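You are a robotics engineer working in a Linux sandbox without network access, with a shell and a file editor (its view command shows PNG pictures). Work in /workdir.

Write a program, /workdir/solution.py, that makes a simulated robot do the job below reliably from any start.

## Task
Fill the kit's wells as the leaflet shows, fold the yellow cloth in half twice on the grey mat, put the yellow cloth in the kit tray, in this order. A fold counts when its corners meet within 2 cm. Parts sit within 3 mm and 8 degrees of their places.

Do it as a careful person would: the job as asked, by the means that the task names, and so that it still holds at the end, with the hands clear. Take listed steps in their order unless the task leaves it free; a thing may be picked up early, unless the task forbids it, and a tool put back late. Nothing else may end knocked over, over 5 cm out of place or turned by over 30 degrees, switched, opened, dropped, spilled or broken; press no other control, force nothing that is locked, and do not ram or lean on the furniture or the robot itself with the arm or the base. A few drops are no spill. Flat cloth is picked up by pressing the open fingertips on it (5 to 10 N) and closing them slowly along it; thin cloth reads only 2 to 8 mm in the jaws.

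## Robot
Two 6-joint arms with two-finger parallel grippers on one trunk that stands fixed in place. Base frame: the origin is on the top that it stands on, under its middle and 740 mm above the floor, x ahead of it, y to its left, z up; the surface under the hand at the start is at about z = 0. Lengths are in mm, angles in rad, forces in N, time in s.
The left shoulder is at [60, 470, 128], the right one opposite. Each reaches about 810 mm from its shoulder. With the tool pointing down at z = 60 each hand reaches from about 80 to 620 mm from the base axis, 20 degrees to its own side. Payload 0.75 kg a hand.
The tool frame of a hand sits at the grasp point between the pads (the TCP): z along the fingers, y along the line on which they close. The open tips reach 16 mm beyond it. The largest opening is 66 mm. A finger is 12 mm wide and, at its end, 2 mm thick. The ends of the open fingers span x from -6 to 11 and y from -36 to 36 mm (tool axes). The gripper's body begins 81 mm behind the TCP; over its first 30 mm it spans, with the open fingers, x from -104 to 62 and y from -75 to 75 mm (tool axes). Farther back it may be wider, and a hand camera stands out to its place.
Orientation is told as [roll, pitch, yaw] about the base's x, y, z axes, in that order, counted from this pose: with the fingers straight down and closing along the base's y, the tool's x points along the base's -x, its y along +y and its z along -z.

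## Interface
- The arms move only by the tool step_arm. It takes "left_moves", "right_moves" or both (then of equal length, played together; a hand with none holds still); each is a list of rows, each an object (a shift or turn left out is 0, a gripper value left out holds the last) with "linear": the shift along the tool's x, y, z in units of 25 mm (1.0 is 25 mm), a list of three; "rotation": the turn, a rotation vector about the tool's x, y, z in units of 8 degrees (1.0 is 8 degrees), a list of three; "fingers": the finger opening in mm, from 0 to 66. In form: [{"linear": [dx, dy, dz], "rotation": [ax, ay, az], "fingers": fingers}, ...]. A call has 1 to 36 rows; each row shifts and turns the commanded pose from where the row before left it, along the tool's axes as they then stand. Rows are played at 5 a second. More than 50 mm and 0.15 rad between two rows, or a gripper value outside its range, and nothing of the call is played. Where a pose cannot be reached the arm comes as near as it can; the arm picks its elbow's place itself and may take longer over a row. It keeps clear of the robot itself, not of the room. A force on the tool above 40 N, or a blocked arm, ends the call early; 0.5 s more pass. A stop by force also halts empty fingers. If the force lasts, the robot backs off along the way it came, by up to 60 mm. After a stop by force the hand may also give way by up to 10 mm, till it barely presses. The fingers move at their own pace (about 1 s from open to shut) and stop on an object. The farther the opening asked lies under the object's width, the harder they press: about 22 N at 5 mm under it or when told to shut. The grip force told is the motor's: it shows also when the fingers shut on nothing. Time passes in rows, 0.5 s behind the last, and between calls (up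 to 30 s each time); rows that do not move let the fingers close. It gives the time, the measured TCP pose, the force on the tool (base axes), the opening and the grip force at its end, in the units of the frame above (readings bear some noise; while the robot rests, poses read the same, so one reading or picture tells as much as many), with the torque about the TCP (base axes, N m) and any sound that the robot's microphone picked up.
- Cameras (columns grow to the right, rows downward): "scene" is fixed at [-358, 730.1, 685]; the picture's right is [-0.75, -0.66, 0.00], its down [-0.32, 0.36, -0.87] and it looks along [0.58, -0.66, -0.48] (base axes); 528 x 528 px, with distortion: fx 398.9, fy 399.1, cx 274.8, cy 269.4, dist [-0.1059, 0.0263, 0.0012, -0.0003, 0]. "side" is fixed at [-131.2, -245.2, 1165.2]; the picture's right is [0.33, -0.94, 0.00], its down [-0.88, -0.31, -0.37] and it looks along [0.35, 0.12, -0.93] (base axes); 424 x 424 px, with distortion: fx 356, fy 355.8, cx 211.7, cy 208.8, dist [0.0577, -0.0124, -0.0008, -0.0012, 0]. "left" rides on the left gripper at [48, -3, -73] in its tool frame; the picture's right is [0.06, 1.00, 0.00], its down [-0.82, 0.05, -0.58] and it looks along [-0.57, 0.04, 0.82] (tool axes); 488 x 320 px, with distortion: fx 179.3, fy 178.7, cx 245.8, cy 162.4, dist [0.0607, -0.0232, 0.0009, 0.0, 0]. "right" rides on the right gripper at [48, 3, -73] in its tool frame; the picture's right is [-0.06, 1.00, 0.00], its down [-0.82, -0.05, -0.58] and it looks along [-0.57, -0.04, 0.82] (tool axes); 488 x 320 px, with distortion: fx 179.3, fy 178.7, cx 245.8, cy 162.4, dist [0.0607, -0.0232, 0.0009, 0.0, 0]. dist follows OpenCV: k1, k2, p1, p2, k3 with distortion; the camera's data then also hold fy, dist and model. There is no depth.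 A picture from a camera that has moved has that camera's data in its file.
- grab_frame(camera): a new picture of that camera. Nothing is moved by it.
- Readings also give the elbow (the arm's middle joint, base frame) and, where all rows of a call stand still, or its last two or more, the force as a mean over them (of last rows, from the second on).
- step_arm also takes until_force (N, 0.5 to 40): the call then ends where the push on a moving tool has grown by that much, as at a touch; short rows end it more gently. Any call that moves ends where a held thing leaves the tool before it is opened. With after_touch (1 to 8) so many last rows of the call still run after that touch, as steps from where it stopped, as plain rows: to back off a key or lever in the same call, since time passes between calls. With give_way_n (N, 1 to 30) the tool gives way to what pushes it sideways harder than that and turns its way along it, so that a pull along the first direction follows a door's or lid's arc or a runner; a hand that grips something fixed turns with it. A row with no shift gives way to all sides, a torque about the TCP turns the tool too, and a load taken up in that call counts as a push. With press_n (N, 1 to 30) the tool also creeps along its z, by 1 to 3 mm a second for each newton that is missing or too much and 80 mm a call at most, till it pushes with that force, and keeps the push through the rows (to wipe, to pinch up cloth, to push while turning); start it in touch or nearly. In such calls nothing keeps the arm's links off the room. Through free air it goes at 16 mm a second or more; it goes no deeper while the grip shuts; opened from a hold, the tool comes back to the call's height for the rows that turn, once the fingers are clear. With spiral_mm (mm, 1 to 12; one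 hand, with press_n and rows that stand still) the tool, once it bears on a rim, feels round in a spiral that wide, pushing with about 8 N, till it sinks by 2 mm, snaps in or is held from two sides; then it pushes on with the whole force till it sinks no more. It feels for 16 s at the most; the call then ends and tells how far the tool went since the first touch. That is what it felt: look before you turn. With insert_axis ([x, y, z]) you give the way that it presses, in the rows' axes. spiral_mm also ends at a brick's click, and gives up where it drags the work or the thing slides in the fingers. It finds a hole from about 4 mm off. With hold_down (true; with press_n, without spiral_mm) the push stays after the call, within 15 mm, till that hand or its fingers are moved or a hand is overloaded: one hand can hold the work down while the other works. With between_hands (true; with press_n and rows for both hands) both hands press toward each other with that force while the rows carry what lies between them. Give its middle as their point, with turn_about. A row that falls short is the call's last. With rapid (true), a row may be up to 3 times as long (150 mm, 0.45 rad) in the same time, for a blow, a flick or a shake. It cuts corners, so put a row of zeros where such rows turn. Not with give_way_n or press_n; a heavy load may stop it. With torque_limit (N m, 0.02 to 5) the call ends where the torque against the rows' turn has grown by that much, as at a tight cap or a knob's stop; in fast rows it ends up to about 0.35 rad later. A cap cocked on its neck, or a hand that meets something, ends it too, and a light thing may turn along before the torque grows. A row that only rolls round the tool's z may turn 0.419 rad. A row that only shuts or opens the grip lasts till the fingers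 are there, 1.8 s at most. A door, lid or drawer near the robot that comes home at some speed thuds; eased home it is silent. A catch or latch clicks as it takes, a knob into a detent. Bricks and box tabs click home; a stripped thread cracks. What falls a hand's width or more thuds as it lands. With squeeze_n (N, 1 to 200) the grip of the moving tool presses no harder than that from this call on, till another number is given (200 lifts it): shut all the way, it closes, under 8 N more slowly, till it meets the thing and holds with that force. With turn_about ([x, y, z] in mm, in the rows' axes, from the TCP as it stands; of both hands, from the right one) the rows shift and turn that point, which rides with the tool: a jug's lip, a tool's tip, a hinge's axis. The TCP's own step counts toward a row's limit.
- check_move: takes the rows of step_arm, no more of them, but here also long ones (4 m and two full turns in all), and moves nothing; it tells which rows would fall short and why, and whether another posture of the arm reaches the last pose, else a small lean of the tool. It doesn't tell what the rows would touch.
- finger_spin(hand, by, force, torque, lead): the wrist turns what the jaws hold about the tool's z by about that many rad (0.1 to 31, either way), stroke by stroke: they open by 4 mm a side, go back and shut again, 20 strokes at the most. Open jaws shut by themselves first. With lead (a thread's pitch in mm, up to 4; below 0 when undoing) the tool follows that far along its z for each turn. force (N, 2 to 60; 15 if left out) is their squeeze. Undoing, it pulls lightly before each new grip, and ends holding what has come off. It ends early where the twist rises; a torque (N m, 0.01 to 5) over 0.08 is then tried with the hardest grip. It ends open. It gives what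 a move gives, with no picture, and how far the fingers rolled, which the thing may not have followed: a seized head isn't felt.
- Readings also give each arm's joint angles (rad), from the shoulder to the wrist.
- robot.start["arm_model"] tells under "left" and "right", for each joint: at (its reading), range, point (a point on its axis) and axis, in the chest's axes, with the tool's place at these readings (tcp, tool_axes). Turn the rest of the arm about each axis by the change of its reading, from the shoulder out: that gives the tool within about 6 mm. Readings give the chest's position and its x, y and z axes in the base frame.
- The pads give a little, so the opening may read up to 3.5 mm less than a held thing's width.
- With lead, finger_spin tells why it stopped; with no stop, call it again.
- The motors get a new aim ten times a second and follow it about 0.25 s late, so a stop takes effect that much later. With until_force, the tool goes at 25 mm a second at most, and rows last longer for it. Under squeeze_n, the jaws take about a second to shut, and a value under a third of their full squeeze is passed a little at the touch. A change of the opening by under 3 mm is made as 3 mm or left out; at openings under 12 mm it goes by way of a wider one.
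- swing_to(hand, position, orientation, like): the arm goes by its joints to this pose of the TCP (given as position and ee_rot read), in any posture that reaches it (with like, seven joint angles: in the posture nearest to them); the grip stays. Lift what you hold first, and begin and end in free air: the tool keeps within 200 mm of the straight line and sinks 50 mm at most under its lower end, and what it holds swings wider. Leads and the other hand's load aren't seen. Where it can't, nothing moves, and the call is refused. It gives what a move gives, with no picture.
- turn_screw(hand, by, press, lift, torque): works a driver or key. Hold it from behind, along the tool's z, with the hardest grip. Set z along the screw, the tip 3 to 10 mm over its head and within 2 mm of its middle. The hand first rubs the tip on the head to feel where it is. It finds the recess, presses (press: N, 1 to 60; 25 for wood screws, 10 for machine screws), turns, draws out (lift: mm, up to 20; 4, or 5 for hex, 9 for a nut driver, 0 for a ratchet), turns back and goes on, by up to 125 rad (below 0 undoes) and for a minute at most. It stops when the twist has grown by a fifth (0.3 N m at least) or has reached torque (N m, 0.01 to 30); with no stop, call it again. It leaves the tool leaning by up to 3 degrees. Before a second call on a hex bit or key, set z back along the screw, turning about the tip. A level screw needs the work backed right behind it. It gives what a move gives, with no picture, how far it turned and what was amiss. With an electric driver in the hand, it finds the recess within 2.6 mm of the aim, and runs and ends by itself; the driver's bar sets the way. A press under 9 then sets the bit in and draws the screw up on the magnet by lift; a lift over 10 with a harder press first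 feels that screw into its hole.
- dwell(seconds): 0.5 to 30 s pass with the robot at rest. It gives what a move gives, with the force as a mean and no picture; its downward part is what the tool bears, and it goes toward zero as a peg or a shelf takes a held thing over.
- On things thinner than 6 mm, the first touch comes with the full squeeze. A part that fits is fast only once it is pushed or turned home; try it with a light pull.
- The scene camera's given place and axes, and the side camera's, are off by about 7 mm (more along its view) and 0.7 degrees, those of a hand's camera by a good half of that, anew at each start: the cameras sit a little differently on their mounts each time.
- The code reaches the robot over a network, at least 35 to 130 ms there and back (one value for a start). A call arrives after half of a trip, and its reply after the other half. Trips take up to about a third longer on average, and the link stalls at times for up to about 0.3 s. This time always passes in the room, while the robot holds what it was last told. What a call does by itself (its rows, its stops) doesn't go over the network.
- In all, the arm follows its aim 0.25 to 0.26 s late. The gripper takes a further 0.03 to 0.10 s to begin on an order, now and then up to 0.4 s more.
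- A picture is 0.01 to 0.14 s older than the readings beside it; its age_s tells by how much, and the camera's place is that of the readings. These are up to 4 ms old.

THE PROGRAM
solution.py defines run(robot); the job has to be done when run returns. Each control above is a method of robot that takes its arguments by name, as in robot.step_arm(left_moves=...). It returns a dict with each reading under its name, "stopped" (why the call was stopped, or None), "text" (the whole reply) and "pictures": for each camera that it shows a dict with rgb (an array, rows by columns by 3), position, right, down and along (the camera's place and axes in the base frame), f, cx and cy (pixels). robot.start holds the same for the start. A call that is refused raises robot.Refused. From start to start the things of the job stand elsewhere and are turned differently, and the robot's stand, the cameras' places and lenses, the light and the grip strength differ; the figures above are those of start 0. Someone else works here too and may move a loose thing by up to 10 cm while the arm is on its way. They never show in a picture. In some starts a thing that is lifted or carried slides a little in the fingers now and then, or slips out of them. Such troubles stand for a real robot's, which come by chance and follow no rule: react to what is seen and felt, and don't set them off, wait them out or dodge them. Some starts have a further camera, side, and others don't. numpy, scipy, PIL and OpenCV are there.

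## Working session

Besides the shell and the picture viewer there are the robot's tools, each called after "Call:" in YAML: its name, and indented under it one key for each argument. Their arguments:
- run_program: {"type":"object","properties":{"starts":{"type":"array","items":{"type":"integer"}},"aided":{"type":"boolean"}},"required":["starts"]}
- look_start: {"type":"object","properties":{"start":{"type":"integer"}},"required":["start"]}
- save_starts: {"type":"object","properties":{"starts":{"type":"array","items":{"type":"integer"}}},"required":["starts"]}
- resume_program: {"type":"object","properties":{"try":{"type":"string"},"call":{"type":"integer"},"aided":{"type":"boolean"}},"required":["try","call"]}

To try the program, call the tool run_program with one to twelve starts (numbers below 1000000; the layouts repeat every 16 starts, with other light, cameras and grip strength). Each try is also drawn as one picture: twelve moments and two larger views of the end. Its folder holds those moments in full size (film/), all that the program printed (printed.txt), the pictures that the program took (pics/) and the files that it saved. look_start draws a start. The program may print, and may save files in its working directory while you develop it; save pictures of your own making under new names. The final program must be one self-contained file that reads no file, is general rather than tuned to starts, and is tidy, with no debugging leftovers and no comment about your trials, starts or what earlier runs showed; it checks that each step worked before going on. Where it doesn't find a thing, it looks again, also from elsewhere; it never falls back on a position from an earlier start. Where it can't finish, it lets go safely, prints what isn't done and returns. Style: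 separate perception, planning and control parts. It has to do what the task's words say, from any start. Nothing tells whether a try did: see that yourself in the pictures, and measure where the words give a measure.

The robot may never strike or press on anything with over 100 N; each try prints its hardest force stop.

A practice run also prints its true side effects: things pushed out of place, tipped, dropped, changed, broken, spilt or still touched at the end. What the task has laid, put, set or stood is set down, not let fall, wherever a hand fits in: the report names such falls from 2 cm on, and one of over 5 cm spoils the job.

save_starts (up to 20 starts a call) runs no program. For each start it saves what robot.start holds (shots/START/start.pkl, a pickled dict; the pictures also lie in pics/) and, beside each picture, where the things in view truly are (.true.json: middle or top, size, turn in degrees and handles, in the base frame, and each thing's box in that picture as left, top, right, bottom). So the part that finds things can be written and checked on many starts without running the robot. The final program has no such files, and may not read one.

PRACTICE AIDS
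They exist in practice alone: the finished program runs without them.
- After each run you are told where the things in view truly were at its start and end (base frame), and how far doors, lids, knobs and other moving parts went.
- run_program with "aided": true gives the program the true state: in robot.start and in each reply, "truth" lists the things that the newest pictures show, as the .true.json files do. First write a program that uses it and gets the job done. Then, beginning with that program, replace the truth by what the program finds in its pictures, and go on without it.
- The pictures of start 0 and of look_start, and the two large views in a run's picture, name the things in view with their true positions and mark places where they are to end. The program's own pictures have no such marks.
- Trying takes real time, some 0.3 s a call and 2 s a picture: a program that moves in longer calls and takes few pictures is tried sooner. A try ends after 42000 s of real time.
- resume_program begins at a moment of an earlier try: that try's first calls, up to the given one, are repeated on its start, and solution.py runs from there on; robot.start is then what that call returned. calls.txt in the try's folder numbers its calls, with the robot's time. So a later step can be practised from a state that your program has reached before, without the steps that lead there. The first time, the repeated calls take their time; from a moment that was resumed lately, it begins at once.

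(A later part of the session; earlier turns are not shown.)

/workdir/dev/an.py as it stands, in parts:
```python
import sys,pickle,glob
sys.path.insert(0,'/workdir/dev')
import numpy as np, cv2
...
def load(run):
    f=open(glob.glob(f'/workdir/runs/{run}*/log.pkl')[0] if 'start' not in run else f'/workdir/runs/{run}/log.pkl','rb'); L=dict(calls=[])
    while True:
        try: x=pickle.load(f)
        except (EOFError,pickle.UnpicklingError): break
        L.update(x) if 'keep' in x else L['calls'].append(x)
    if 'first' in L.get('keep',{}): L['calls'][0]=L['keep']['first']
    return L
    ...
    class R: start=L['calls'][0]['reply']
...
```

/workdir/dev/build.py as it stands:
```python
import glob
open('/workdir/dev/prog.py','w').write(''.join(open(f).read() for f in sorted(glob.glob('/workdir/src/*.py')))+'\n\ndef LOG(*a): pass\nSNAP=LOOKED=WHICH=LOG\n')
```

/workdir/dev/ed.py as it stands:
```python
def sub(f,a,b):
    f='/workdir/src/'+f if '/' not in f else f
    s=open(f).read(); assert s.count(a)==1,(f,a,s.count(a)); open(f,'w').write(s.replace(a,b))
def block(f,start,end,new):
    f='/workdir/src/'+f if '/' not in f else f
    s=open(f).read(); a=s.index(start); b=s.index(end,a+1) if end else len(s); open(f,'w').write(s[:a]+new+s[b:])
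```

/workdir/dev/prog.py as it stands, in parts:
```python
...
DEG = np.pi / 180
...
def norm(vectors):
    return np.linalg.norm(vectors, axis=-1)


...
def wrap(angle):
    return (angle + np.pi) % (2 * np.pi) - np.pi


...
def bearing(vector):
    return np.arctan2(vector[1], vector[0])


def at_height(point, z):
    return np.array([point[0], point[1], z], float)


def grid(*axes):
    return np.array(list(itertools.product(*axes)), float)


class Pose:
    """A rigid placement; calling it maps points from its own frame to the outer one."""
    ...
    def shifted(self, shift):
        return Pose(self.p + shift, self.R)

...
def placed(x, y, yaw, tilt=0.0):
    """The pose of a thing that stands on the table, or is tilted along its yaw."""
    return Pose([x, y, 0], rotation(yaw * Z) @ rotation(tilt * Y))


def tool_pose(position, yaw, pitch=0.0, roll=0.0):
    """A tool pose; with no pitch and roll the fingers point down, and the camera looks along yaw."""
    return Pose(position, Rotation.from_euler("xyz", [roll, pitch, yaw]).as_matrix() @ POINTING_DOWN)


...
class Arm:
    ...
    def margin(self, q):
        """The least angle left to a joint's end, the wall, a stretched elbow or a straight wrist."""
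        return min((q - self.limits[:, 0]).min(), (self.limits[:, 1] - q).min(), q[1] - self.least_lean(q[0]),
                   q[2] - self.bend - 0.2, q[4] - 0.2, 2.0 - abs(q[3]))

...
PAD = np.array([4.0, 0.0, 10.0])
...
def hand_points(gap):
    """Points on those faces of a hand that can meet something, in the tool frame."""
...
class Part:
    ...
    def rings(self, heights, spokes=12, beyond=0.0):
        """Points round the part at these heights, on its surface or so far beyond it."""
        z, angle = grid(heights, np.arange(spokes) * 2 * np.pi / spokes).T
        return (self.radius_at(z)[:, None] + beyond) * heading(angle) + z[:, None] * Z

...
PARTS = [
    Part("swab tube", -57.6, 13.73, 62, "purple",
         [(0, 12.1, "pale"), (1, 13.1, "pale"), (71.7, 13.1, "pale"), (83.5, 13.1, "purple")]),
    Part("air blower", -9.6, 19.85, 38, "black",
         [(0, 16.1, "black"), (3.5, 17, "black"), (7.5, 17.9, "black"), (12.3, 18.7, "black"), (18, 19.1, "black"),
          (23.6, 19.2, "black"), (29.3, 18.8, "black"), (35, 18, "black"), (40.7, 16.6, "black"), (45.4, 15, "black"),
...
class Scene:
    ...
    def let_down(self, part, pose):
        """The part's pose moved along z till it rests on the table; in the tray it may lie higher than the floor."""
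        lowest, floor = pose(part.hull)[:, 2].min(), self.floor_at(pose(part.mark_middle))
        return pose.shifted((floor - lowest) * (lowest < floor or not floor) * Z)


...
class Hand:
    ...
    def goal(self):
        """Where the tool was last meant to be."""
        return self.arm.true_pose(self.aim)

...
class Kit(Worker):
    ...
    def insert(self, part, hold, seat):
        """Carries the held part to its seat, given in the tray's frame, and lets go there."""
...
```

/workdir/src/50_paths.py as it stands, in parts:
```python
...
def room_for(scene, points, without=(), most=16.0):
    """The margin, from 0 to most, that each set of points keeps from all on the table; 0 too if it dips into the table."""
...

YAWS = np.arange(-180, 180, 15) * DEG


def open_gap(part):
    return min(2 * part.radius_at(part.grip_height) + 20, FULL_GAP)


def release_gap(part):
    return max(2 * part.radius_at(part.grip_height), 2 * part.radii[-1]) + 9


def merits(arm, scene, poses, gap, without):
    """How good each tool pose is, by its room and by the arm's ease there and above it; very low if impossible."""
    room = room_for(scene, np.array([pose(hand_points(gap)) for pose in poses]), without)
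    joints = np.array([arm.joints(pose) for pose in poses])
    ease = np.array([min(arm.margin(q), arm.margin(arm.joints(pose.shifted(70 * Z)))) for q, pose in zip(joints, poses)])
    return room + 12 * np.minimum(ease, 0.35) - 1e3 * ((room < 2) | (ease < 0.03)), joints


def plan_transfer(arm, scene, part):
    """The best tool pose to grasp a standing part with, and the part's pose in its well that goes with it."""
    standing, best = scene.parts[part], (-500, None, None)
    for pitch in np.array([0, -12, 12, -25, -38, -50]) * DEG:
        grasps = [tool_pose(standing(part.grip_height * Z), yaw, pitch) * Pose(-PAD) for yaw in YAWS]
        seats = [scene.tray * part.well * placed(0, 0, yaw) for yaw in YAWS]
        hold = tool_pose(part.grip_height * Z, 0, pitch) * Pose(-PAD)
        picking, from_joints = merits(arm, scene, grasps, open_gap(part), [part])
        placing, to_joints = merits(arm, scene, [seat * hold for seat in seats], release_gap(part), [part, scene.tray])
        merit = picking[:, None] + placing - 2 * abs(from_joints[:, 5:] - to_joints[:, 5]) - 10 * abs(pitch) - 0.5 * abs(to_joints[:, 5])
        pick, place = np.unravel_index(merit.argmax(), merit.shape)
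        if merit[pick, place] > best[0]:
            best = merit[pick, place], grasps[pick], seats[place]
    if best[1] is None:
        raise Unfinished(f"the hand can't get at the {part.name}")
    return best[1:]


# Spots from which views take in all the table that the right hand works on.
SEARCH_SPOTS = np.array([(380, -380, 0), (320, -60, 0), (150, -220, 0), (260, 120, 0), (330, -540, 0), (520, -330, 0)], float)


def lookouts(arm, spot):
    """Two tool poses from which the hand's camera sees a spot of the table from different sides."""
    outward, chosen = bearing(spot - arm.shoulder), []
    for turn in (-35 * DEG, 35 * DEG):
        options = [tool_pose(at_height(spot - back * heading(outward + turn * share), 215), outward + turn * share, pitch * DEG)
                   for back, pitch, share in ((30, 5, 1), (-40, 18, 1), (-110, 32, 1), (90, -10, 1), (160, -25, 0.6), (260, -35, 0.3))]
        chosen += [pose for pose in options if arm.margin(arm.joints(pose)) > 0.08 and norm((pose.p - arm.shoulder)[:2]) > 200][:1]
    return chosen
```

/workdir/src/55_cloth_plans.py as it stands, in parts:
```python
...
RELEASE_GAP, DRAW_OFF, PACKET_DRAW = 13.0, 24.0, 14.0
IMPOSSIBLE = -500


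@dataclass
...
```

```bash
cd /workdir; cat > /tmp/e2.py <<'E'
import sys; sys.path.insert(0,'/workdir/dev')
from ed import *
block('50_paths.py','YAWS = np.arange','def open_gap','''YAWS = np.arange(-180, 180, 15) * DEG
# How far the hand may be pitched against a part's axis: if the part stands, if it has fallen, and if it is only to be laid elsewhere.
STANDING_PITCHES = np.array([0, -12, 12, -25, -38, -50]) * DEG
FALLEN_PITCHES = np.r_[STANDING_PITCHES, np.array([25, 35, 42, 49, -57]) * DEG]
CROSSWISE_PITCHES = np.array([95, 80, 110, 65, 125, -95, -80, -110, -65]) * DEG


@dataclass
class Transfer:
    """How to move a part: its pose, turned about its axis to face the hand, the hand's in that frame, the opening, and where it goes."""
    part: Part
    origin: Pose
    grip: Pose
    gap: float
    goal: Pose

    @property
    def grasp(self):
        return self.origin * self.grip


''')
block('50_paths.py','def merits(','# Spots from which views','''def merits(arm, scene, poses, gap, without):
    """How good each tool pose is, by its room and by the arm's ease there and above it; very low if impossible."""
    points = np.array([pose(hand_points(gap)) for pose in poses])
    room = np.minimum(room_for(scene, points, without), points[..., 2].min(1))
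    joints = np.array([arm.joints(pose) for pose in poses])
    ease = np.array([min(arm.margin(q), arm.margin(arm.joints(pose.shifted(70 * Z)))) for q, pose in zip(joints, poses)])
    return room + 12 * np.minimum(ease, 0.35) - 1e3 * ((room < 2) | (ease < 0.03)), joints


def best_transfer(arm, scene, part, goals, pitches, without):
    """The best way to take a part to one of some poses, with narrower open fingers if room needs that; None if there is none."""
    origins, best = [scene.parts[part] * placed(0, 0, yaw) for yaw in YAWS], (IMPOSSIBLE, None)
    for pitch in pitches:
        grip = tool_pose(part.grip_height * Z, 0, pitch) * Pose(-PAD)
        placing, to_joints = merits(arm, scene, [goal * grip for goal in goals], release_gap(part), without)
        for narrower in (0, 11):
            picking, from_joints = merits(arm, scene, [origin * grip for origin in origins], open_gap(part) - narrower, [part])
            merit = (picking[:, None] + placing - 2 * abs(from_joints[:, 5:] - to_joints[:, 5]) - 0.5 * abs(to_joints[:, 5])
                     - 10 * abs(pitch - pitches[0]) - 3 * narrower)
            pick, place = np.unravel_index(merit.argmax(), merit.shape)
            if merit[pick, place] > best[0]:
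                best = merit[pick, place], Transfer(part, origins[pick], grip, open_gap(part) - narrower, goals[place])
    return best[1]


def handy_places(arm, scene, part):
    """Poses for a lying part in which it has room, and its top points toward the arm so that the hand can stand it up."""
    grip = tool_pose(part.grip_height * Z, 0, -57 * DEG) * Pose(-PAD)
    places = [scene.let_down(part, placed(x, y, bearing(arm.shoulder - [x, y, 0]) + turn, max(scene.parts[part].tilt, 90 * DEG)))
              for x, y, turn in grid(range(300, 520, 35), range(-540, -40, 35), np.array([-40, 0, 40]) * DEG)]
    points = np.array([place(part.hull) for place in places])
    grasping = np.max([merits(arm, scene, [place * placed(0, 0, turn) * grip for place in places], open_gap(part), [part])[0] for turn in (0, np.pi)], 0)
    merit = grasping + room_for(scene, points + Z, [part], 30) - 0.02 * norm(points.mean(1) - scene.parts[part].p)
    return [places[index] * placed(0, 0, turn) for index in np.argsort(-merit)[:8] for turn in (0, np.pi)]


def plan_transfer(arm, scene, part):
    """The best way to take a part into its well or, if it has fallen and there is none, to a handier place; None if there is neither."""
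    seats, fallen = [scene.tray * part.well * placed(0, 0, yaw) for yaw in YAWS], scene.parts[part].tilt > 0
    transfer = best_transfer(arm, scene, part, seats, FALLEN_PITCHES if fallen else STANDING_PITCHES, [part, scene.tray])
    if fallen and not transfer:
        return best_transfer(arm, scene, part, handy_places(arm, scene, part), np.r_[CROSSWISE_PITCHES, FALLEN_PITCHES], [part])
    return transfer


''')
sub('55_cloth_plans.py','IMPOSSIBLE = -500\n','')
sub('50_paths.py','YAWS = np.arange(-180, 180, 15) * DEG\n','IMPOSSIBLE = -500\nYAWS = np.arange(-180, 180, 15) * DEG\n')
E
python3 /tmp/e2.py; python3 dev/build.py; cat > /tmp/mc.py <<'E'
import sys; sys.path.insert(0,'/workdir/dev')
from an import *
import json,time,collections
S=pickle.load(open('/workdir/dev/scenes.pkl','rb')); rng=np.random.default_rng(int(sys.argv[1])); C=collections.Counter()
def layout(k):
    T={t['name']:t for f in glob.glob(f'/workdir/shots/{k}/pics/*.true.json') for t in (lambda j: j if isinstance(j,list) else j.get('things',j.get('truth')))(json.load(open(f))) if 'centre' in t}
    return {p:Pose(at_height(T[p.name]['centre'],0)) for p in PARTS}
ks=list(S) if isinstance(S,dict) else range(len(S))
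for n in range(int(sys.argv[2])):
    k=rng.choice(list(ks)); arms,sc=S[k]; where=layout(k); i=rng.choice([1,1,1,0,2,3,4]); part=PARTS[i]
    sc.parts={p:(sc.tray*p.well if j<i else where[p]) for j,p in enumerate(PARTS)}; sc.seated=PARTS[:i]
    for _ in range(200):
        s=rng.random(); spot=where[part].p*s+(1-s)*(sc.tray*part.well).p+rng.normal(0,30,3)*[1,1,0]
        pose=sc.let_down(part,placed(*spot[:2],rng.uniform(-np.pi,np.pi),(97 if i==1 else 92 if i==2 else 90)*DEG))
        if room_for(sc,pose(part.rings(np.arange(0,part.height,4)))[None]+Z*.5,[part])[0]>0: break
    sc.parts[part]=pose; t=time.time(); tr=plan_transfer(arms['right'],sc,part); out=[]
    for stage in range(2):
        if tr is None: out.append('none'); break
        pitch=round(np.arctan2(-tr.grip.R[0,2],-tr.grip.R[2,2])/DEG)
        out.append(('well' if tr.goal.tilt<.1 else 'lay',pitch,round(tr.gap-open_gap(part))))
        if tr.goal.tilt<.1: break
        sc.parts[part]=tr.goal; out.append(tr.goal.p.round()); tr=plan_transfer(arms['right'],sc,part)
    C[' '.join(o if isinstance(o,str) else o[0] for o in out if not isinstance(o,np.ndarray))]+=1
    print(k,part.name,pose.p.round(),round(wrap(bearing(pose.R[:,2])-bearing(arms['right'].shoulder-pose.p))/DEG),out,round(time.time()-t,1))
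print(C)
E
python3 /tmp/mc.py 0 60
```

```text
13 dust brush [246. -45.  14.] -56 [('lay', 95, 0), array([ 370., -365.,   14.]), ('well', 42, 0)] 2.6
0 air blower [326. -77.  22.] -57 [('lay', 95, 0), array([ 370., -225.,   22.]), ('well', 42, 0)] 2.6
13 putty jar [ 363. -341.   22.] -169 [('lay', 110, 0), array([ 335., -400.,   22.]), ('lay', 95, 0), array([ 335., -400.,   22.])] 6.3
7 air blower [ 287. -154.   22.] 29 ['none'] 2.1
11 air blower [ 283. -349.   22.] 137 [('lay', 95, 0), array([ 300., -400.,   22.]), ('well', 42, 0)] 2.4
13 spray bottle [ 275. -133.   17.] 115 [('lay', 95, 0), array([ 300., -400.,   17.]), ('well', 35, 0)] 2.5
4 air blower [ 278. -200.   22.] 104 ['none'] 2.1
14 putty jar [ 283. -254.   22.] 37 ['none'] 1.9
1 air blower [ 266. -273.   22.] 158 [('lay', 95, 0), array([ 370., -260.,   22.]), ('well', 42, 0)] 2.7
6 air blower [ 309. -231.   22.] 89 [('well', -57, 0)] 0.5
1 swab tube [ 279. -309.   13.] 88 [('well', 42, 0)] 0.6
8 putty jar [ 249. -178.   22.] -177 [('lay', 95, 0), array([ 300., -260.,   22.]), ('lay', 95, 0), array([ 300., -260.,   22.])] 5.9
7 putty jar [ 274. -132.   22.] 131 [('lay', 80, 0), array([ 370., -225.,   22.]), ('lay', 95, 0), array([ 370., -225.,   22.])] 5.8
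4 air blower [ 285. -136.   22.] -155 [('lay', 95, -11), array([ 370., -435.,   22.]), ('well', 42, 0)] 2.3
4 air blower [ 315. -137.   22.] -100 [('lay', 95, -11), array([ 335., -365.,   22.]), ('well', 42, 0)] 2.3
10 dust brush [ 269. -204.   14.] -156 ['none'] 1.8
0 swab tube [358. -74.  13.] 64 ['none'] 1.9
10 putty jar [ 308. -199.   22.] -16 ['none'] 1.9
13 dust brush [337. -39.  14.] -65 [('well', 35, 0)] 0.5
9 putty jar [ 252. -390.   22.] 11 [('lay', 95, 0), array([ 335., -365.,   22.]), ('lay', 95, 0), array([ 335., -365.,   22.])] 5.6
4 air blower [ 296. -279.   22.] -128 [('lay', 110, -11), array([ 300., -400.,   22.]), ('well', 42, 0)] 2.6
11 swab tube [ 309. -201.   13.] 95 [('lay', 95, 0), array([ 335., -295.,   13.]), ('well', -57, 0)] 2.6
9 putty jar [ 270. -493.   22.] 55 [('lay', 95, 0), array([ 300., -540.,   22.]), ('lay', 95, 0), array([ 300., -540.,   22.])] 5.6
2 air blower [ 313. -402.   22.] -79 [('lay', 125, 0), array([ 335., -435.,   22.]), ('well', 42, 0)] 2.6
4 dust brush [ 273. -180.   14.] 155 ['none'] 2.2
6 air blower [ 390. -204.   22.] 45 [('well', 49, 0)] 0.7
8 spray bottle [ 221. -283.   17.] 138 [('lay', 95, 0), array([ 300., -365.,   17.]), ('well', 35, 0)] 2.6
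13 air blower [ 370. -362.   22.] -168 [('lay', 110, 0), array([ 335., -400.,   22.]), ('well', 42, 0)] 2.8
11 putty jar [ 316. -170.   22.] 141 [('lay', 95, 0), array([335., -50.,  22.]), ('lay', 95, 0), array([335., -50.,  22.])] 6.4
15 air blower [ 320. -246.   22.] -159 [('lay', 95, 0), array([ 510., -435.,   22.]), ('well', 42, 0)] 3.0
4 spray bottle [282. -96.  17.] -155 [('well', -57, -11)] 0.5
11 swab tube [314. -40.  13.] 143 [('lay', 95, 0), array([ 335., -295.,   13.]), ('well', -57, 0)] 2.7
0 putty jar [ 275. -313.   22.] 165 [('lay', 95, 0), array([ 300., -400.,   22.]), ('lay', 95, 0), array([ 300., -400.,   22.])] 8.7
0 air blower [ 277. -145.   22.] 140 [('lay', 95, 0), array([ 370., -330.,   22.]), ('well', 42, 0)] 4.2
15 dust brush [ 279. -209.   14.] 104 [('lay', 95, 0), array([300., -85.,  14.]), ('well', -50, 0)] 2.9
3 spray bottle [ 288. -219.   17.] 42 [('lay', 95, -11), array([ 335., -260.,   17.]), ('well', -50, 0)] 3.3
6 putty jar [ 300. -271.   22.] 67 [('lay', 95, 0), array([ 335., -365.,   22.]), ('lay', 95, 0), array([ 335., -365.,   22.])] 6.0
7 dust brush [ 328. -243.   14.] 53 [('well', 35, 0)] 0.5
11 air blower [ 266. -271.   22.] 161 [('lay', 95, 0), array([ 300., -400.,   22.]), ('well', 42, 0)] 2.5
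11 dust brush [ 325. -239.   14.] 94 [('lay', 95, 0), array([ 300., -365.,   14.]), ('well', 42, 0)] 2.5
6 swab tube [ 173. -194.   17.] -94 [('well', 49, 0)] 0.5
15 air blower [ 338. -236.   22.] -156 [('lay', 95, 0), array([ 510., -435.,   22.]), ('well', 42, 0)] 2.5
1 dust brush [ 362. -219.   14.] -37 [('lay', 95, 0), array([ 370., -120.,   14.]), ('well', -57, 0)] 2.6
6 air blower [ 270. -262.   22.] 180 [('well', 42, 0)] 0.5
14 air blower [ 284. -345.   22.] -148 [('well', -57, 0)] 0.6
8 swab tube [ 252. -116.   13.] 5 ['none'] 2.1
14 air blower [ 299. -304.   22.] 101 [('well', 42, -11)] 0.6
15 swab tube [ 324. -112.   13.] 66 [('lay', 95, 0), array([ 405., -435.,   13.]), ('well', 42, 0)] 2.6
8 air blower [ 347. -350.   22.] -117 [('lay', 110, 0), array([ 370., -400.,   22.]), ('well', 42, 0)] 2.6
5 putty jar [ 294. -225.   22.] 117 [('lay', 80, 0), array([ 335., -330.,   22.]), ('lay', 95, 0), array([ 335., -330.,   22.])] 6.2
7 spray bottle [ 374. -284.   17.] -37 [('lay', 95, 0), array([ 370., -225.,   17.]), ('well', 35, 0)] 2.8
6 swab tube [248. -41.  13.] 113 [('lay', 95, 0), array([ 510., -365.,   13.]), ('well', 35, 0)] 4.0
2 air blower [ 331. -418.   22.] -62 [('lay', 110, 0), array([ 300., -400.,   22.]), ('well', 42, 0)] 2.7
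1 swab tube [ 171. -322.   17.] -56 [('lay', 95, -11), array([ 405., -540.,   13.]), ('well', -50, 0)] 2.5
8 putty jar [ 272. -112.   22.] -19 [('lay', 95, 0), array([ 300., -260.,   22.]), ('lay', 95, 0), array([ 300., -260.,   22.])] 8.5
4 air blower [250. -83.  22.] -166 [('lay', 95, 0), array([ 370., -435.,   22.]), ('well', 42, 0)] 4.0
2 air blower [ 312. -391.   22.] -101 [('lay', 125, 0), array([ 335., -435.,   22.]), ('well', 42, 0)] 3.9
11 air blower [ 232. -419.   22.] 146 [('well', 42, 0)] 0.9
8 spray bottle [ 225. -190.   17.] 76 [('well', 35, -11)] 1.1
9 dust brush [ 269. -435.   14.] 176 [('well', -50, 0)] 1.0
Counter({'lay well': 29, 'well': 13, 'lay lay': 10, 'none': 8})
```

```bash
cd /workdir; wc -l src/*.py; cat src/82_kit.py
```

```text
   258 src/10_geometry.py
    57 src/20_parts.py
   218 src/30_views.py
   206 src/35_scene.py
   181 src/40_find_parts.py
   167 src/45_find_cloth.py
   263 src/50_paths.py
   443 src/55_cloth_plans.py
   273 src/60_control.py
   150 src/65_grips.py
    49 src/80_job.py
   168 src/82_kit.py
   117 src/84_cloth.py
  2550 total


# ======================================================================================
# The job: filling the wells
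# ======================================================================================

class Kit(Worker):
    """Puts the parts into their wells with the right hand."""

    def __init__(self, driver, scene):
        super().__init__(driver, scene, "right")

    def fill(self):
        self.driver.move({"left": PARKS["left"]})
        for part in PARTS:
            if part not in self.scene.parts:
                self.find(part, [])
        for part in PARTS:
            self.put_in(part)
        self.travel(PARKS["right"], FULL_GAP)

    def put_in(self, part):
        for _ in range(7):
            grasp, seat = plan_transfer(self.hand.arm, self.scene, part)
            hold = self.pick(part, grasp)
            if hold:
                origin, grasp = self.scene.parts[part], self.hand.goal
                try:
                    self.insert(part, hold, self.scene.tray.inverse() * seat)
                    self.scene.seated.append(part)
                    return
                except Hindered as reason:
                    LOG("HINDERED", part.name, reason, self.hand.gap)
                    if self.hand.holds:
                        self.put_back(part, grasp)
                        self.scene.parts[part] = origin
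            self.find(part, [at_height(self.scene.parts.pop(part).p, 0)])
        raise Unfinished(f"the {part.name} doesn't go into its well")

    def find(self, part, likely):
        """Looks for a part at the likely spots, then all over the table."""
        self.load = np.zeros((0, 3))
        self.move(Pose(at_height(self.hand.goal.p, max(self.hand.goal.p[2], 140)), self.hand.goal.R), speed=120)
        views = []
        for spots in filter(len, (likely, SEARCH_SPOTS[:2], SEARCH_SPOTS[2:])):
            views += self.look_round(spots, FULL_GAP)
            pose = search_part(views, part, self.scene)
            LOG("again", part.name, pose and pose.p)
            if pose:
                self.scene.parts[part] = pose
                return self.check_tray()
        raise Unfinished(f"the {part.name} isn't found standing anywhere")

    def check_tray(self):
        """Looks whether the tray is where it was, and else finds it anew."""
        self.travel(PARKS["right"], FULL_GAP)
        views, known = [self.driver.look("right")], self.scene.tray
        tray = fit_tray([without_parts(views[0], self.scene)], known)
        if tray and norm(tray.p - known.p) < 4:
            return
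        self.driver.swing(self.scene, "left", PARKS["left"], FULL_GAP)
        for spots in ([known.p], SEARCH_SPOTS[:3], SEARCH_SPOTS[3:]):
            views += self.look_round(spots, FULL_GAP)
            guess = find_tray(views)
            tray = fit_tray(sorted(views, key=lambda view: norm(view.pose.p - guess.p))[:3], guess, spread=15)
            if tray:
                self.scene.set_tray(tray)
                return self.travel(PARKS["right"], FULL_GAP)
        raise Unfinished("the tray can't be found")

    def aim_at(self, part, grasp):
        """Looks at the part, and gives the grasp moved to where it stands; None if it is gone."""
        pose = fit_resting_part([self.driver.look("right")], part, self.scene.parts[part])
        if pose is None:
            return None
        shift, self.scene.parts[part] = pose.p - self.scene.parts[part].p, pose
        LOG("aim", part.name, shift)
        return grasp.shifted(shift)

    def pick(self, part, grasp):
        """Grasps a standing part; gives its pose in the tool frame, or None."""
        self.travel(grasp.shifted((part.height - part.grip_height + 20) * Z), open_gap(part))
        grasp = self.aim_at(part, grasp)
        if grasp is None:
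            return None
        self.driver.settle({"right": grasp.shifted((self.hand.goal.p[2] - grasp.p[2]) * Z)}, tolerance=2.5)
        if self.move(grasp, speed=70):
            return None
        grasp = self.aim_at(part, grasp)
        if grasp is None:
            return None
        self.driver.settle({"right": grasp}, tolerance=1.1)
        hold = self.hand.pose.inverse() * Pose(self.scene.parts[part].p, rotation(grasp.facing * Z))
        self.driver.grip({"right": 0})
        LOG("gripped", self.hand.gap, hold(part.grip_height * Z))
        if abs(self.hand.gap + 3 - 2 * part.radius_at(part.grip_height)) > 9:
            self.driver.grip({"right": open_gap(part)})
            return None
        return hold.shifted(-hold(part.grip_height * Z)[1] * Y)

    def put_back(self, part, grasp):
        """Stands the held part where it was taken, feeling for the table since it may have slid in the fingers."""
        slide = (part.height - part.grip_height) * Z
        if norm((self.hand.goal.p - grasp.p)[:2]) > 25:
            self.load = np.r_[self.load, self.load - slide @ grasp.R]
            self.travel(grasp.shifted(slide), without=[part])
        for _ in range(2):
            self.move(grasp, speed=22, until_force=6)
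        self.driver.grip({"right": open_gap(part)})

    def insert(self, part, hold, seat):
        """Carries the held part to its seat, given in the tray's frame, and lets go there."""
        scene, hand = self.scene, self.hand
        above = seat.shifted((FOAM_TOP + 13 - TRAY_FLOOR) * Z)
        lookout = above.shifted(-66 * X * (part.mark == "black"))
        self.load = hold(part.rings(np.linspace(0, part.height, 6)))
        route = lowest_route(hand.arm, scene, hand.goal.shifted(8 * Z), scene.tray * above * hold.inverse(),
                             np.r_[hand_points(hand.gap), self.load], 10, [part])
        stopped = self.move(route[0], speed=60) or self.move(route[1:] + [scene.tray * lookout * hold.inverse()], speed=130)
        for _ in range(8):
            scene.parts[part] = hand.pose * hold
            if stopped not in (None, OUT_OF_REACH) or not hand.holds:
                raise Hindered("the part has slipped or met something")
            hold = self.line_up(part, hold, above)
            self.lower(scene.tray * seat * hold.inverse())
            foot = (scene.tray * seat).inverse()((hand.pose * hold).p)
            LOG("down", foot, hand.force, hand.gap)
            if foot[2] < 11:
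                return self.release(part, scene.tray * seat)
            stopped = self.move([scene.tray * pose * hold.inverse() for pose in (above, lookout)], speed=40)
        raise Hindered("the part jams")

    def line_up(self, part, hold, above):
        """Measures the held part and the tray, and sets the part's foot over its well; gives how it is held."""
        view = self.driver.look("right")
        seen = fit_held_part(view, part, self.hand.pose, hold)
        if seen is None:
            raise Hindered("the part isn't seen in the fingers")
        LOG("held", seen.p - hold.p, rotation_vector(seen.R @ hold.R.T) / DEG, self.hand.gap)
        self.scene.parts[part] = self.hand.pose * seen
        tray = fit_tray([without_parts(view, self.scene)], self.scene.tray)
        if tray is None:
            raise Hindered("the tray isn't where it was")
        self.scene.set_tray(tray)
        goal = tray * above * seen.inverse()
        if norm(goal.p - self.hand.pose.p) > 4:
            self.move(goal, speed=70)
        self.driver.settle({"right": goal}, seen.p, 1.2, 2)
        LOG("lined", self.hand.pose(seen.p) - goal(seen.p))
        return seen

    def lower(self, seated):
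        """Lowers the held part into its well, in steps that are each aimed anew till it is at the rim."""
        rim = FOAM_TOP - TRAY_FLOOR
        for height in (rim + 8, rim + 4):
            self.hand.accept()
            self.move(seated.shifted(height * Z), speed=20)
        self.hand.accept()
        self.move([seated.shifted((rim + 1) * Z), seated.shifted(-6 * Z)], speed=22, until_force=5)

    def release(self, part, seat):
        """Lets go of a part in its well, and looks whether it stands there."""
        self.driver.grip({"right": release_gap(part)})
        self.load = np.zeros((0, 3))
        self.scene.parts[part] = seat
        self.move(self.hand.goal.shifted((part.height - part.grip_height + 22) * Z), speed=100)
        if not (is_seen_at([self.driver.look("right")], part, seat) or is_seen_at(self.look_round([at_height(seat.p, 0)], FULL_GAP), part, seat)):
            raise Hindered("the part isn't seen in its well")
```

```bash
cd /workdir; cat src/50_paths.py
```

```text
# ======================================================================================
# Planning: paths
# ======================================================================================

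def between(arm, start, end):
    """A function that gives the poses on the straight way from start (0) to end (1), and the turn on it.

    The tool spins about its own axis the way round that the wrist allows.
    """
    swing = np.cross(start.R[:, 2], end.R[:, 2])
    swing = unit(swing) * np.arctan2(norm(swing), start.R[:, 2] @ end.R[:, 2])
    spin = rotation_vector((rotation(swing) @ start.R).T @ end.R)[2]
    first, last = arm.joints(start), arm.joints(end)
    allowed = (last[5] - first[5]) - (last[0] - first[0])
    spin += 2 * np.pi * np.round((allowed - spin) / (2 * np.pi))

    def pose(share):
        return Pose(start.p + share * (end.p - start.p), rotation(share * swing) @ start.R @ rotation(share * spin * Z))
    return pose, np.hypot(norm(swing), spin)


def nearest_on_path(poses, point):
    """The pose on the lines through these poses that lies nearest to a point."""
    options = []
    for start, end in zip(poses, poses[1:]):
        line = end.p - start.p
        share = np.clip((point - start.p) @ line / max(line @ line, 1e-9), 0, 1)
        options.append(Pose(start.p + share * line, start.R @ rotation(share * rotation_vector(start.R.T @ end.R))))
    return min(options, key=lambda pose: norm(pose.p - point))


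def joint_paths(arms, routes, speed):
    """Joint angles for each row of routes that are passed together, leg by leg, easing in and out."""
    count = max(len(route) for route in routes.values())
    routes = {name: route + route[-1:] * (count - len(route)) for name, route in routes.items()}
    legs, rows = [], []
    for index in range(count - 1):
        ways = {name: between(arms[name], *route[index:index + 2]) for name, route in routes.items()}
        length = max(norm(route[index + 1].p - route[index].p) for route in routes.values())
        legs.append({name: way[0] for name, way in ways.items()})
        rows.append(max(length / min(speed / 5, 42), max(way[1] for way in ways.values()) / 0.12, 1e-6))
    ends = np.r_[0, np.cumsum(rows)]
    pace = np.ones(int(np.ceil(ends[-1])) + (ends[-1] > 1))
    pace[[0, -1]] = 0.5
    paths = {name: [] for name in routes}
    for time in np.cumsum(pace) / pace.sum() * ends[-1]:
        index = min(np.searchsorted(ends, time) - 1, count - 2)
        for name, path in paths.items():
            path.append(arms[name].joints(legs[index][name]((time - ends[index]) / rows[index])))
    return paths


# ======================================================================================
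# Planning: keeping clear of things
# ======================================================================================

# The robot's own mast and arm feet: x, y, radius and height.
ROBOT_FOOTPRINTS = [(0, 0, 51, 42), (0, 0, 45, 120), (-18, 0, 38, 600), (60, 470, 108, 18), (60, -470, 108, 18),
                    (60, 470, 80, 200), (60, -470, 80, 200)]


def round_things(scene, points, margin, without):
    """Upright cylinders, as x, y, radius and height, that make up the robot and the parts within a margin of the points."""
    discs = list(ROBOT_FOOTPRINTS)
    for part, pose in scene.parts.items():
        if part not in without:
            lean = norm(pose.R[:2, 2])
            for z in np.linspace(part.height, 0, 9):
                radius = max(part.radius_at(z - 8 * (z > 8)), 5)
                discs.append((*pose(z * Z)[:2], radius, pose(z * Z)[2] + lean * radius))
    discs = np.array(discs, float)
    outside = np.maximum(points.min(0)[:2] - discs[:, :2], discs[:, :2] - points.max(0)[:2]).max(1)
    return discs[(outside < discs[:, 2] + margin) & (points[:, 2].min() < discs[:, 3] + margin)]


def needed_lift(scene, points, margin, without=()):
    """How far each set of points has to rise to keep a margin from all on the table."""
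    flat = points.reshape(-1, 3)
    top = np.full(len(flat), -float(margin))
    if scene.tray not in without:
        on_tray = (abs(scene.tray.inverse()(flat)[:, :2]) < TRAY_RIM[:2] + margin).all(1)
        top[on_tray] = TRAY_RIM[2]
    x, y, _ = abs(scene.leaflet.inverse()(flat)).T - (margin + 4)
    top = np.maximum(top, np.where((y < LEAFLET_HALF[1]) & (x < LEAFLET_HALF[0]), LEAFLET_HEIGHT * (1 - np.maximum(x, 0) / LEAFLET_HALF[0]), -margin))
    for x, y, radius, height in round_things(scene, flat, margin, without):
        near = (flat[:, 0] - x) ** 2 + (flat[:, 1] - y) ** 2 < (radius + margin) ** 2
        top[near] = np.maximum(top[near], height)
    return np.maximum(top + margin - flat[:, 2], 0).reshape(points.shape[:-1]).max(-1)


def room_for(scene, points, without=(), most=16.0):
    """The margin, from 0 to most, that each set of points keeps from all on the table; 0 too if it dips into the table."""
    flat = points.reshape(-1, 3)
    z = flat[:, 2]
    room = np.where(z < 0, 0, most)
    if scene.tray not in without:
        x, y, _ = local = scene.tray.inverse()(flat).T
        in_bay = np.min([TRAY_INSIDE[0] + x, FOAM_FRONT - x, TRAY_INSIDE[1] - abs(y)], 0) * (z > TRAY_FLOOR)
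        room = np.minimum(room, np.maximum((abs(local.T) - TRAY_RIM).max(1), in_bay))
    x, y, _ = abs(scene.leaflet.inverse()(flat)).T - 4
    slope = LEAFLET_HEIGHT / LEAFLET_HALF[0]
    room = np.minimum(room, np.max([y - LEAFLET_HALF[1], z - LEAFLET_HEIGHT, (z - LEAFLET_HEIGHT + slope * x) / np.hypot(1, slope)], 0))
    for x, y, radius, height in round_things(scene, flat, most, without):
        room = np.minimum(room, np.maximum(np.hypot(flat[:, 0] - x, flat[:, 1] - y) - radius, z - height))
    return np.maximum(room, 0).reshape(points.shape[:-1]).min(-1)


def room_beside(other, surfaces, most=16.0):
    """The same for the margin of each of an arm's surfaces from the other arm's, both as they are and as the robot takes them."""
    distances = [cKDTree(other[kind]).query(surfaces[..., kind, :, :], distance_upper_bound=most + 15)[0].min(-1) for kind in (0, 1)]
    return np.clip(np.min(distances, 0) - 14, 0, most)


def route_over(arm, scene, start, end, body, margin, without=(), via=None):
    """Poses from above start to above end, as low as the points of body, in the tool frame, can pass."""
    way, turn = between(arm, start, end)
    shares = np.linspace(0, 1, 3 + int(max(norm(end.p - start.p), 100 * turn) / 15))
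    bend = np.zeros(3) if via is None else via
    poses = [way(share).shifted(np.sin(np.pi * share) * bend) for share in shares]
    lifts = needed_lift(scene, np.array([pose(body) for pose in poses]), margin, without)
    heights = np.array([pose.p[2] for pose in poses]) + lifts
    apart = np.maximum(abs(np.arange(len(poses))[:, None] - np.arange(len(poses))) - 2, 0)
    heights = (heights - 18 * apart).max(1)
    return [Pose(at_height(pose.p, z), pose.R) for pose, z in zip(poses, heights)]


def lowest_route(arm, scene, start, end, body, margin, without=()):
    """Of the straight route and some bent ones within reach, the one that stays lowest."""
    aside = unit(np.cross(end.p - start.p, Z))
    routes = [route_over(arm, scene, start, end, body, margin, without, bend * aside) for bend in (0, 25, -25, 50, -50, 85, -85)]

    def cost(route):
        points = np.array([pose.p for pose in route])
        beyond_reach = min(arm.margin(arm.joints(pose)) for pose in route) < 0
        return 1e3 * beyond_reach + points[:, 2].max() + points[:, 2].mean() + 0.1 * norm(np.diff(points, axis=0)).sum()
    return min(routes, key=cost)


def swing_rows(arm, postures):
    """Joint angles for each row of a swing that takes the joints evenly from each posture to the next."""
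    rows = []
    for start, end in zip(postures, postures[1:]):
        poses = [arm.read_pose(q) for q in np.linspace(start, end, 13)]
        steps = [first.inverse() * second for first, second in zip(poses, poses[1:])]
        count = 12 * max(max(norm(step.p) / 42, norm(rotation_vector(step.R)) / 0.12) for step in steps)
        rows += list(np.linspace(start, end, int(count) + 2)[1:])
    return rows


def free_swing(arm, scene, start, end, body, other):
    """The rows of a swing from one posture to another, by way of higher and drawn-back poses if room needs that."""
    def retreat(q, rise, back, ahead):
        pose = arm.true_pose(q)
        return arm.within_reach(arm.joints(pose.shifted(rise * Z + ahead * X + back * unit((arm.shoulder - pose.p) * [1, 1, 0]))))

    def room(rows):
        surfaces = np.array([arm.surfaces(q, body) for q in rows])
        return np.min([room_for(scene, surfaces[:, 0]), room_beside(other, surfaces), surfaces[:, 0, :, 2].min(1) - 30], 0).min()

    enough, best = min(room([start, end]), 14) - 1, (-np.inf, None)
    for first, last in sorted(itertools.product([(0, 0, 0), (70, 0, 0), (70, 90, 0), (160, 0, 0), (160, 160, 0), (60, 40, 120)], repeat=2), key=np.sum):
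        rows = swing_rows(arm, [start] + [retreat(q, *way) for q, way in ((start, first), (end, last)) if any(way)] + [end])
        best = max(best, (room(rows), rows), key=lambda option: option[0])
        if best[0] >= enough:
            break
    if best[0] < min(enough, 3):
        raise Hindered("there is no clear way for a hand")
    return best[1]


# ======================================================================================
# Planning: grasps
# ======================================================================================

IMPOSSIBLE = -500
YAWS = np.arange(-180, 180, 15) * DEG
# How far the hand may be pitched against a part's axis: if the part stands, if it has fallen, and if it is only to be laid elsewhere.
STANDING_PITCHES = np.array([0, -12, 12, -25, -38, -50]) * DEG
FALLEN_PITCHES = np.r_[STANDING_PITCHES, np.array([25, 35, 42, 49, -57]) * DEG]
CROSSWISE_PITCHES = np.array([95, 80, 110, 65, 125, -95, -80, -110, -65]) * DEG


@dataclass
class Transfer:
    """How to move a part: its pose, turned about its axis to face the hand, the hand's in that frame, the opening, and where it goes."""
    part: Part
    origin: Pose
    grip: Pose
    gap: float
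    goal: Pose

    @property
    def grasp(self):
        return self.origin * self.grip


def open_gap(part):
    return min(2 * part.radius_at(part.grip_height) + 20, FULL_GAP)


def release_gap(part):
    return max(2 * part.radius_at(part.grip_height), 2 * part.radii[-1]) + 9


def merits(arm, scene, poses, gap, without):
    """How good each tool pose is, by its room and by the arm's ease there and above it; very low if impossible."""
    points = np.array([pose(hand_points(gap)) for pose in poses])
    room = np.minimum(room_for(scene, points, without), points[..., 2].min(1))
    joints = np.array([arm.joints(pose) for pose in poses])
    ease = np.array([min(arm.margin(q), arm.margin(arm.joints(pose.shifted(70 * Z)))) for q, pose in zip(joints, poses)])
    return room + 12 * np.minimum(ease, 0.35) - 1e3 * ((room < 2) | (ease < 0.03)), joints


def best_transfer(arm, scene, part, goals, pitches, without):
    """The best way to take a part to one of some poses, with narrower open fingers if room needs that; None if there is none."""
    origins, best = [scene.parts[part] * placed(0, 0, yaw) for yaw in YAWS], (IMPOSSIBLE, None)
    for pitch in pitches:
        grip = tool_pose(part.grip_height * Z, 0, pitch) * Pose(-PAD)
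        placing, to_joints = merits(arm, scene, [goal * grip for goal in goals], release_gap(part), without)
        for narrower in (0, 11):
            picking, from_joints = merits(arm, scene, [origin * grip for origin in origins], open_gap(part) - narrower, [part])
            merit = (picking[:, None] + placing - 2 * abs(from_joints[:, 5:] - to_joints[:, 5]) - 0.5 * abs(to_joints[:, 5])
                     - 10 * abs(pitch - pitches[0]) - 3 * narrower)
            pick, place = np.unravel_index(merit.argmax(), merit.shape)
            if merit[pick, place] > best[0]:
                best = merit[pick, place], Transfer(part, origins[pick], grip, open_gap(part) - narrower, goals[place])
    return best[1]


def handy_places(arm, scene, part):
    """Poses for a lying part in which it has room, and its top points toward the arm so that the hand can stand it up."""
    grip = tool_pose(part.grip_height * Z, 0, -57 * DEG) * Pose(-PAD)
    places = [scene.let_down(part, placed(x, y, bearing(arm.shoulder - [x, y, 0]) + turn, max(scene.parts[part].tilt, 90 * DEG)))
              for x, y, turn in grid(range(300, 520, 35), range(-540, -40, 35), np.array([-40, 0, 40]) * DEG)]
    points = np.array([place(part.hull) for place in places])
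    grasping = np.max([merits(arm, scene, [place * placed(0, 0, turn) * grip for place in places], open_gap(part), [part])[0] for turn in (0, np.pi)], 0)
    merit = grasping + room_for(scene, points + Z, [part], 30) - 0.02 * norm(points.mean(1) - scene.parts[part].p)
    return [places[index] * placed(0, 0, turn) for index in np.argsort(-merit)[:8] for turn in (0, np.pi)]


def plan_transfer(arm, scene, part):
    """The best way to take a part into its well or, if it has fallen and there is none, to a handier place; None if there is neither."""
    seats, fallen = [scene.tray * part.well * placed(0, 0, yaw) for yaw in YAWS], scene.parts[part].tilt > 0
    transfer = best_transfer(arm, scene, part, seats, FALLEN_PITCHES if fallen else STANDING_PITCHES, [part, scene.tray])
    if fallen and not transfer:
        return best_transfer(arm, scene, part, handy_places(arm, scene, part), np.r_[CROSSWISE_PITCHES, FALLEN_PITCHES], [part])
    return transfer


# Spots from which views take in all the table that the right hand works on.
SEARCH_SPOTS = np.array([(380, -380, 0), (320, -60, 0), (150, -220, 0), (260, 120, 0), (330, -540, 0), (520, -330, 0)], float)


def lookouts(arm, spot):
    """Two tool poses from which the hand's camera sees a spot of the table from different sides."""
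    outward, chosen = bearing(spot - arm.shoulder), []
    for turn in (-35 * DEG, 35 * DEG):
        options = [tool_pose(at_height(spot - back * heading(outward + turn * share), 215), outward + turn * share, pitch * DEG)
                   for back, pitch, share in ((30, 5, 1), (-40, 18, 1), (-110, 32, 1), (90, -10, 1), (160, -25, 0.6), (260, -35, 0.3))]
        chosen += [pose for pose in options if arm.margin(arm.joints(pose)) > 0.08 and norm((pose.p - arm.shoulder)[:2]) > 200][:1]
    return chosen
```

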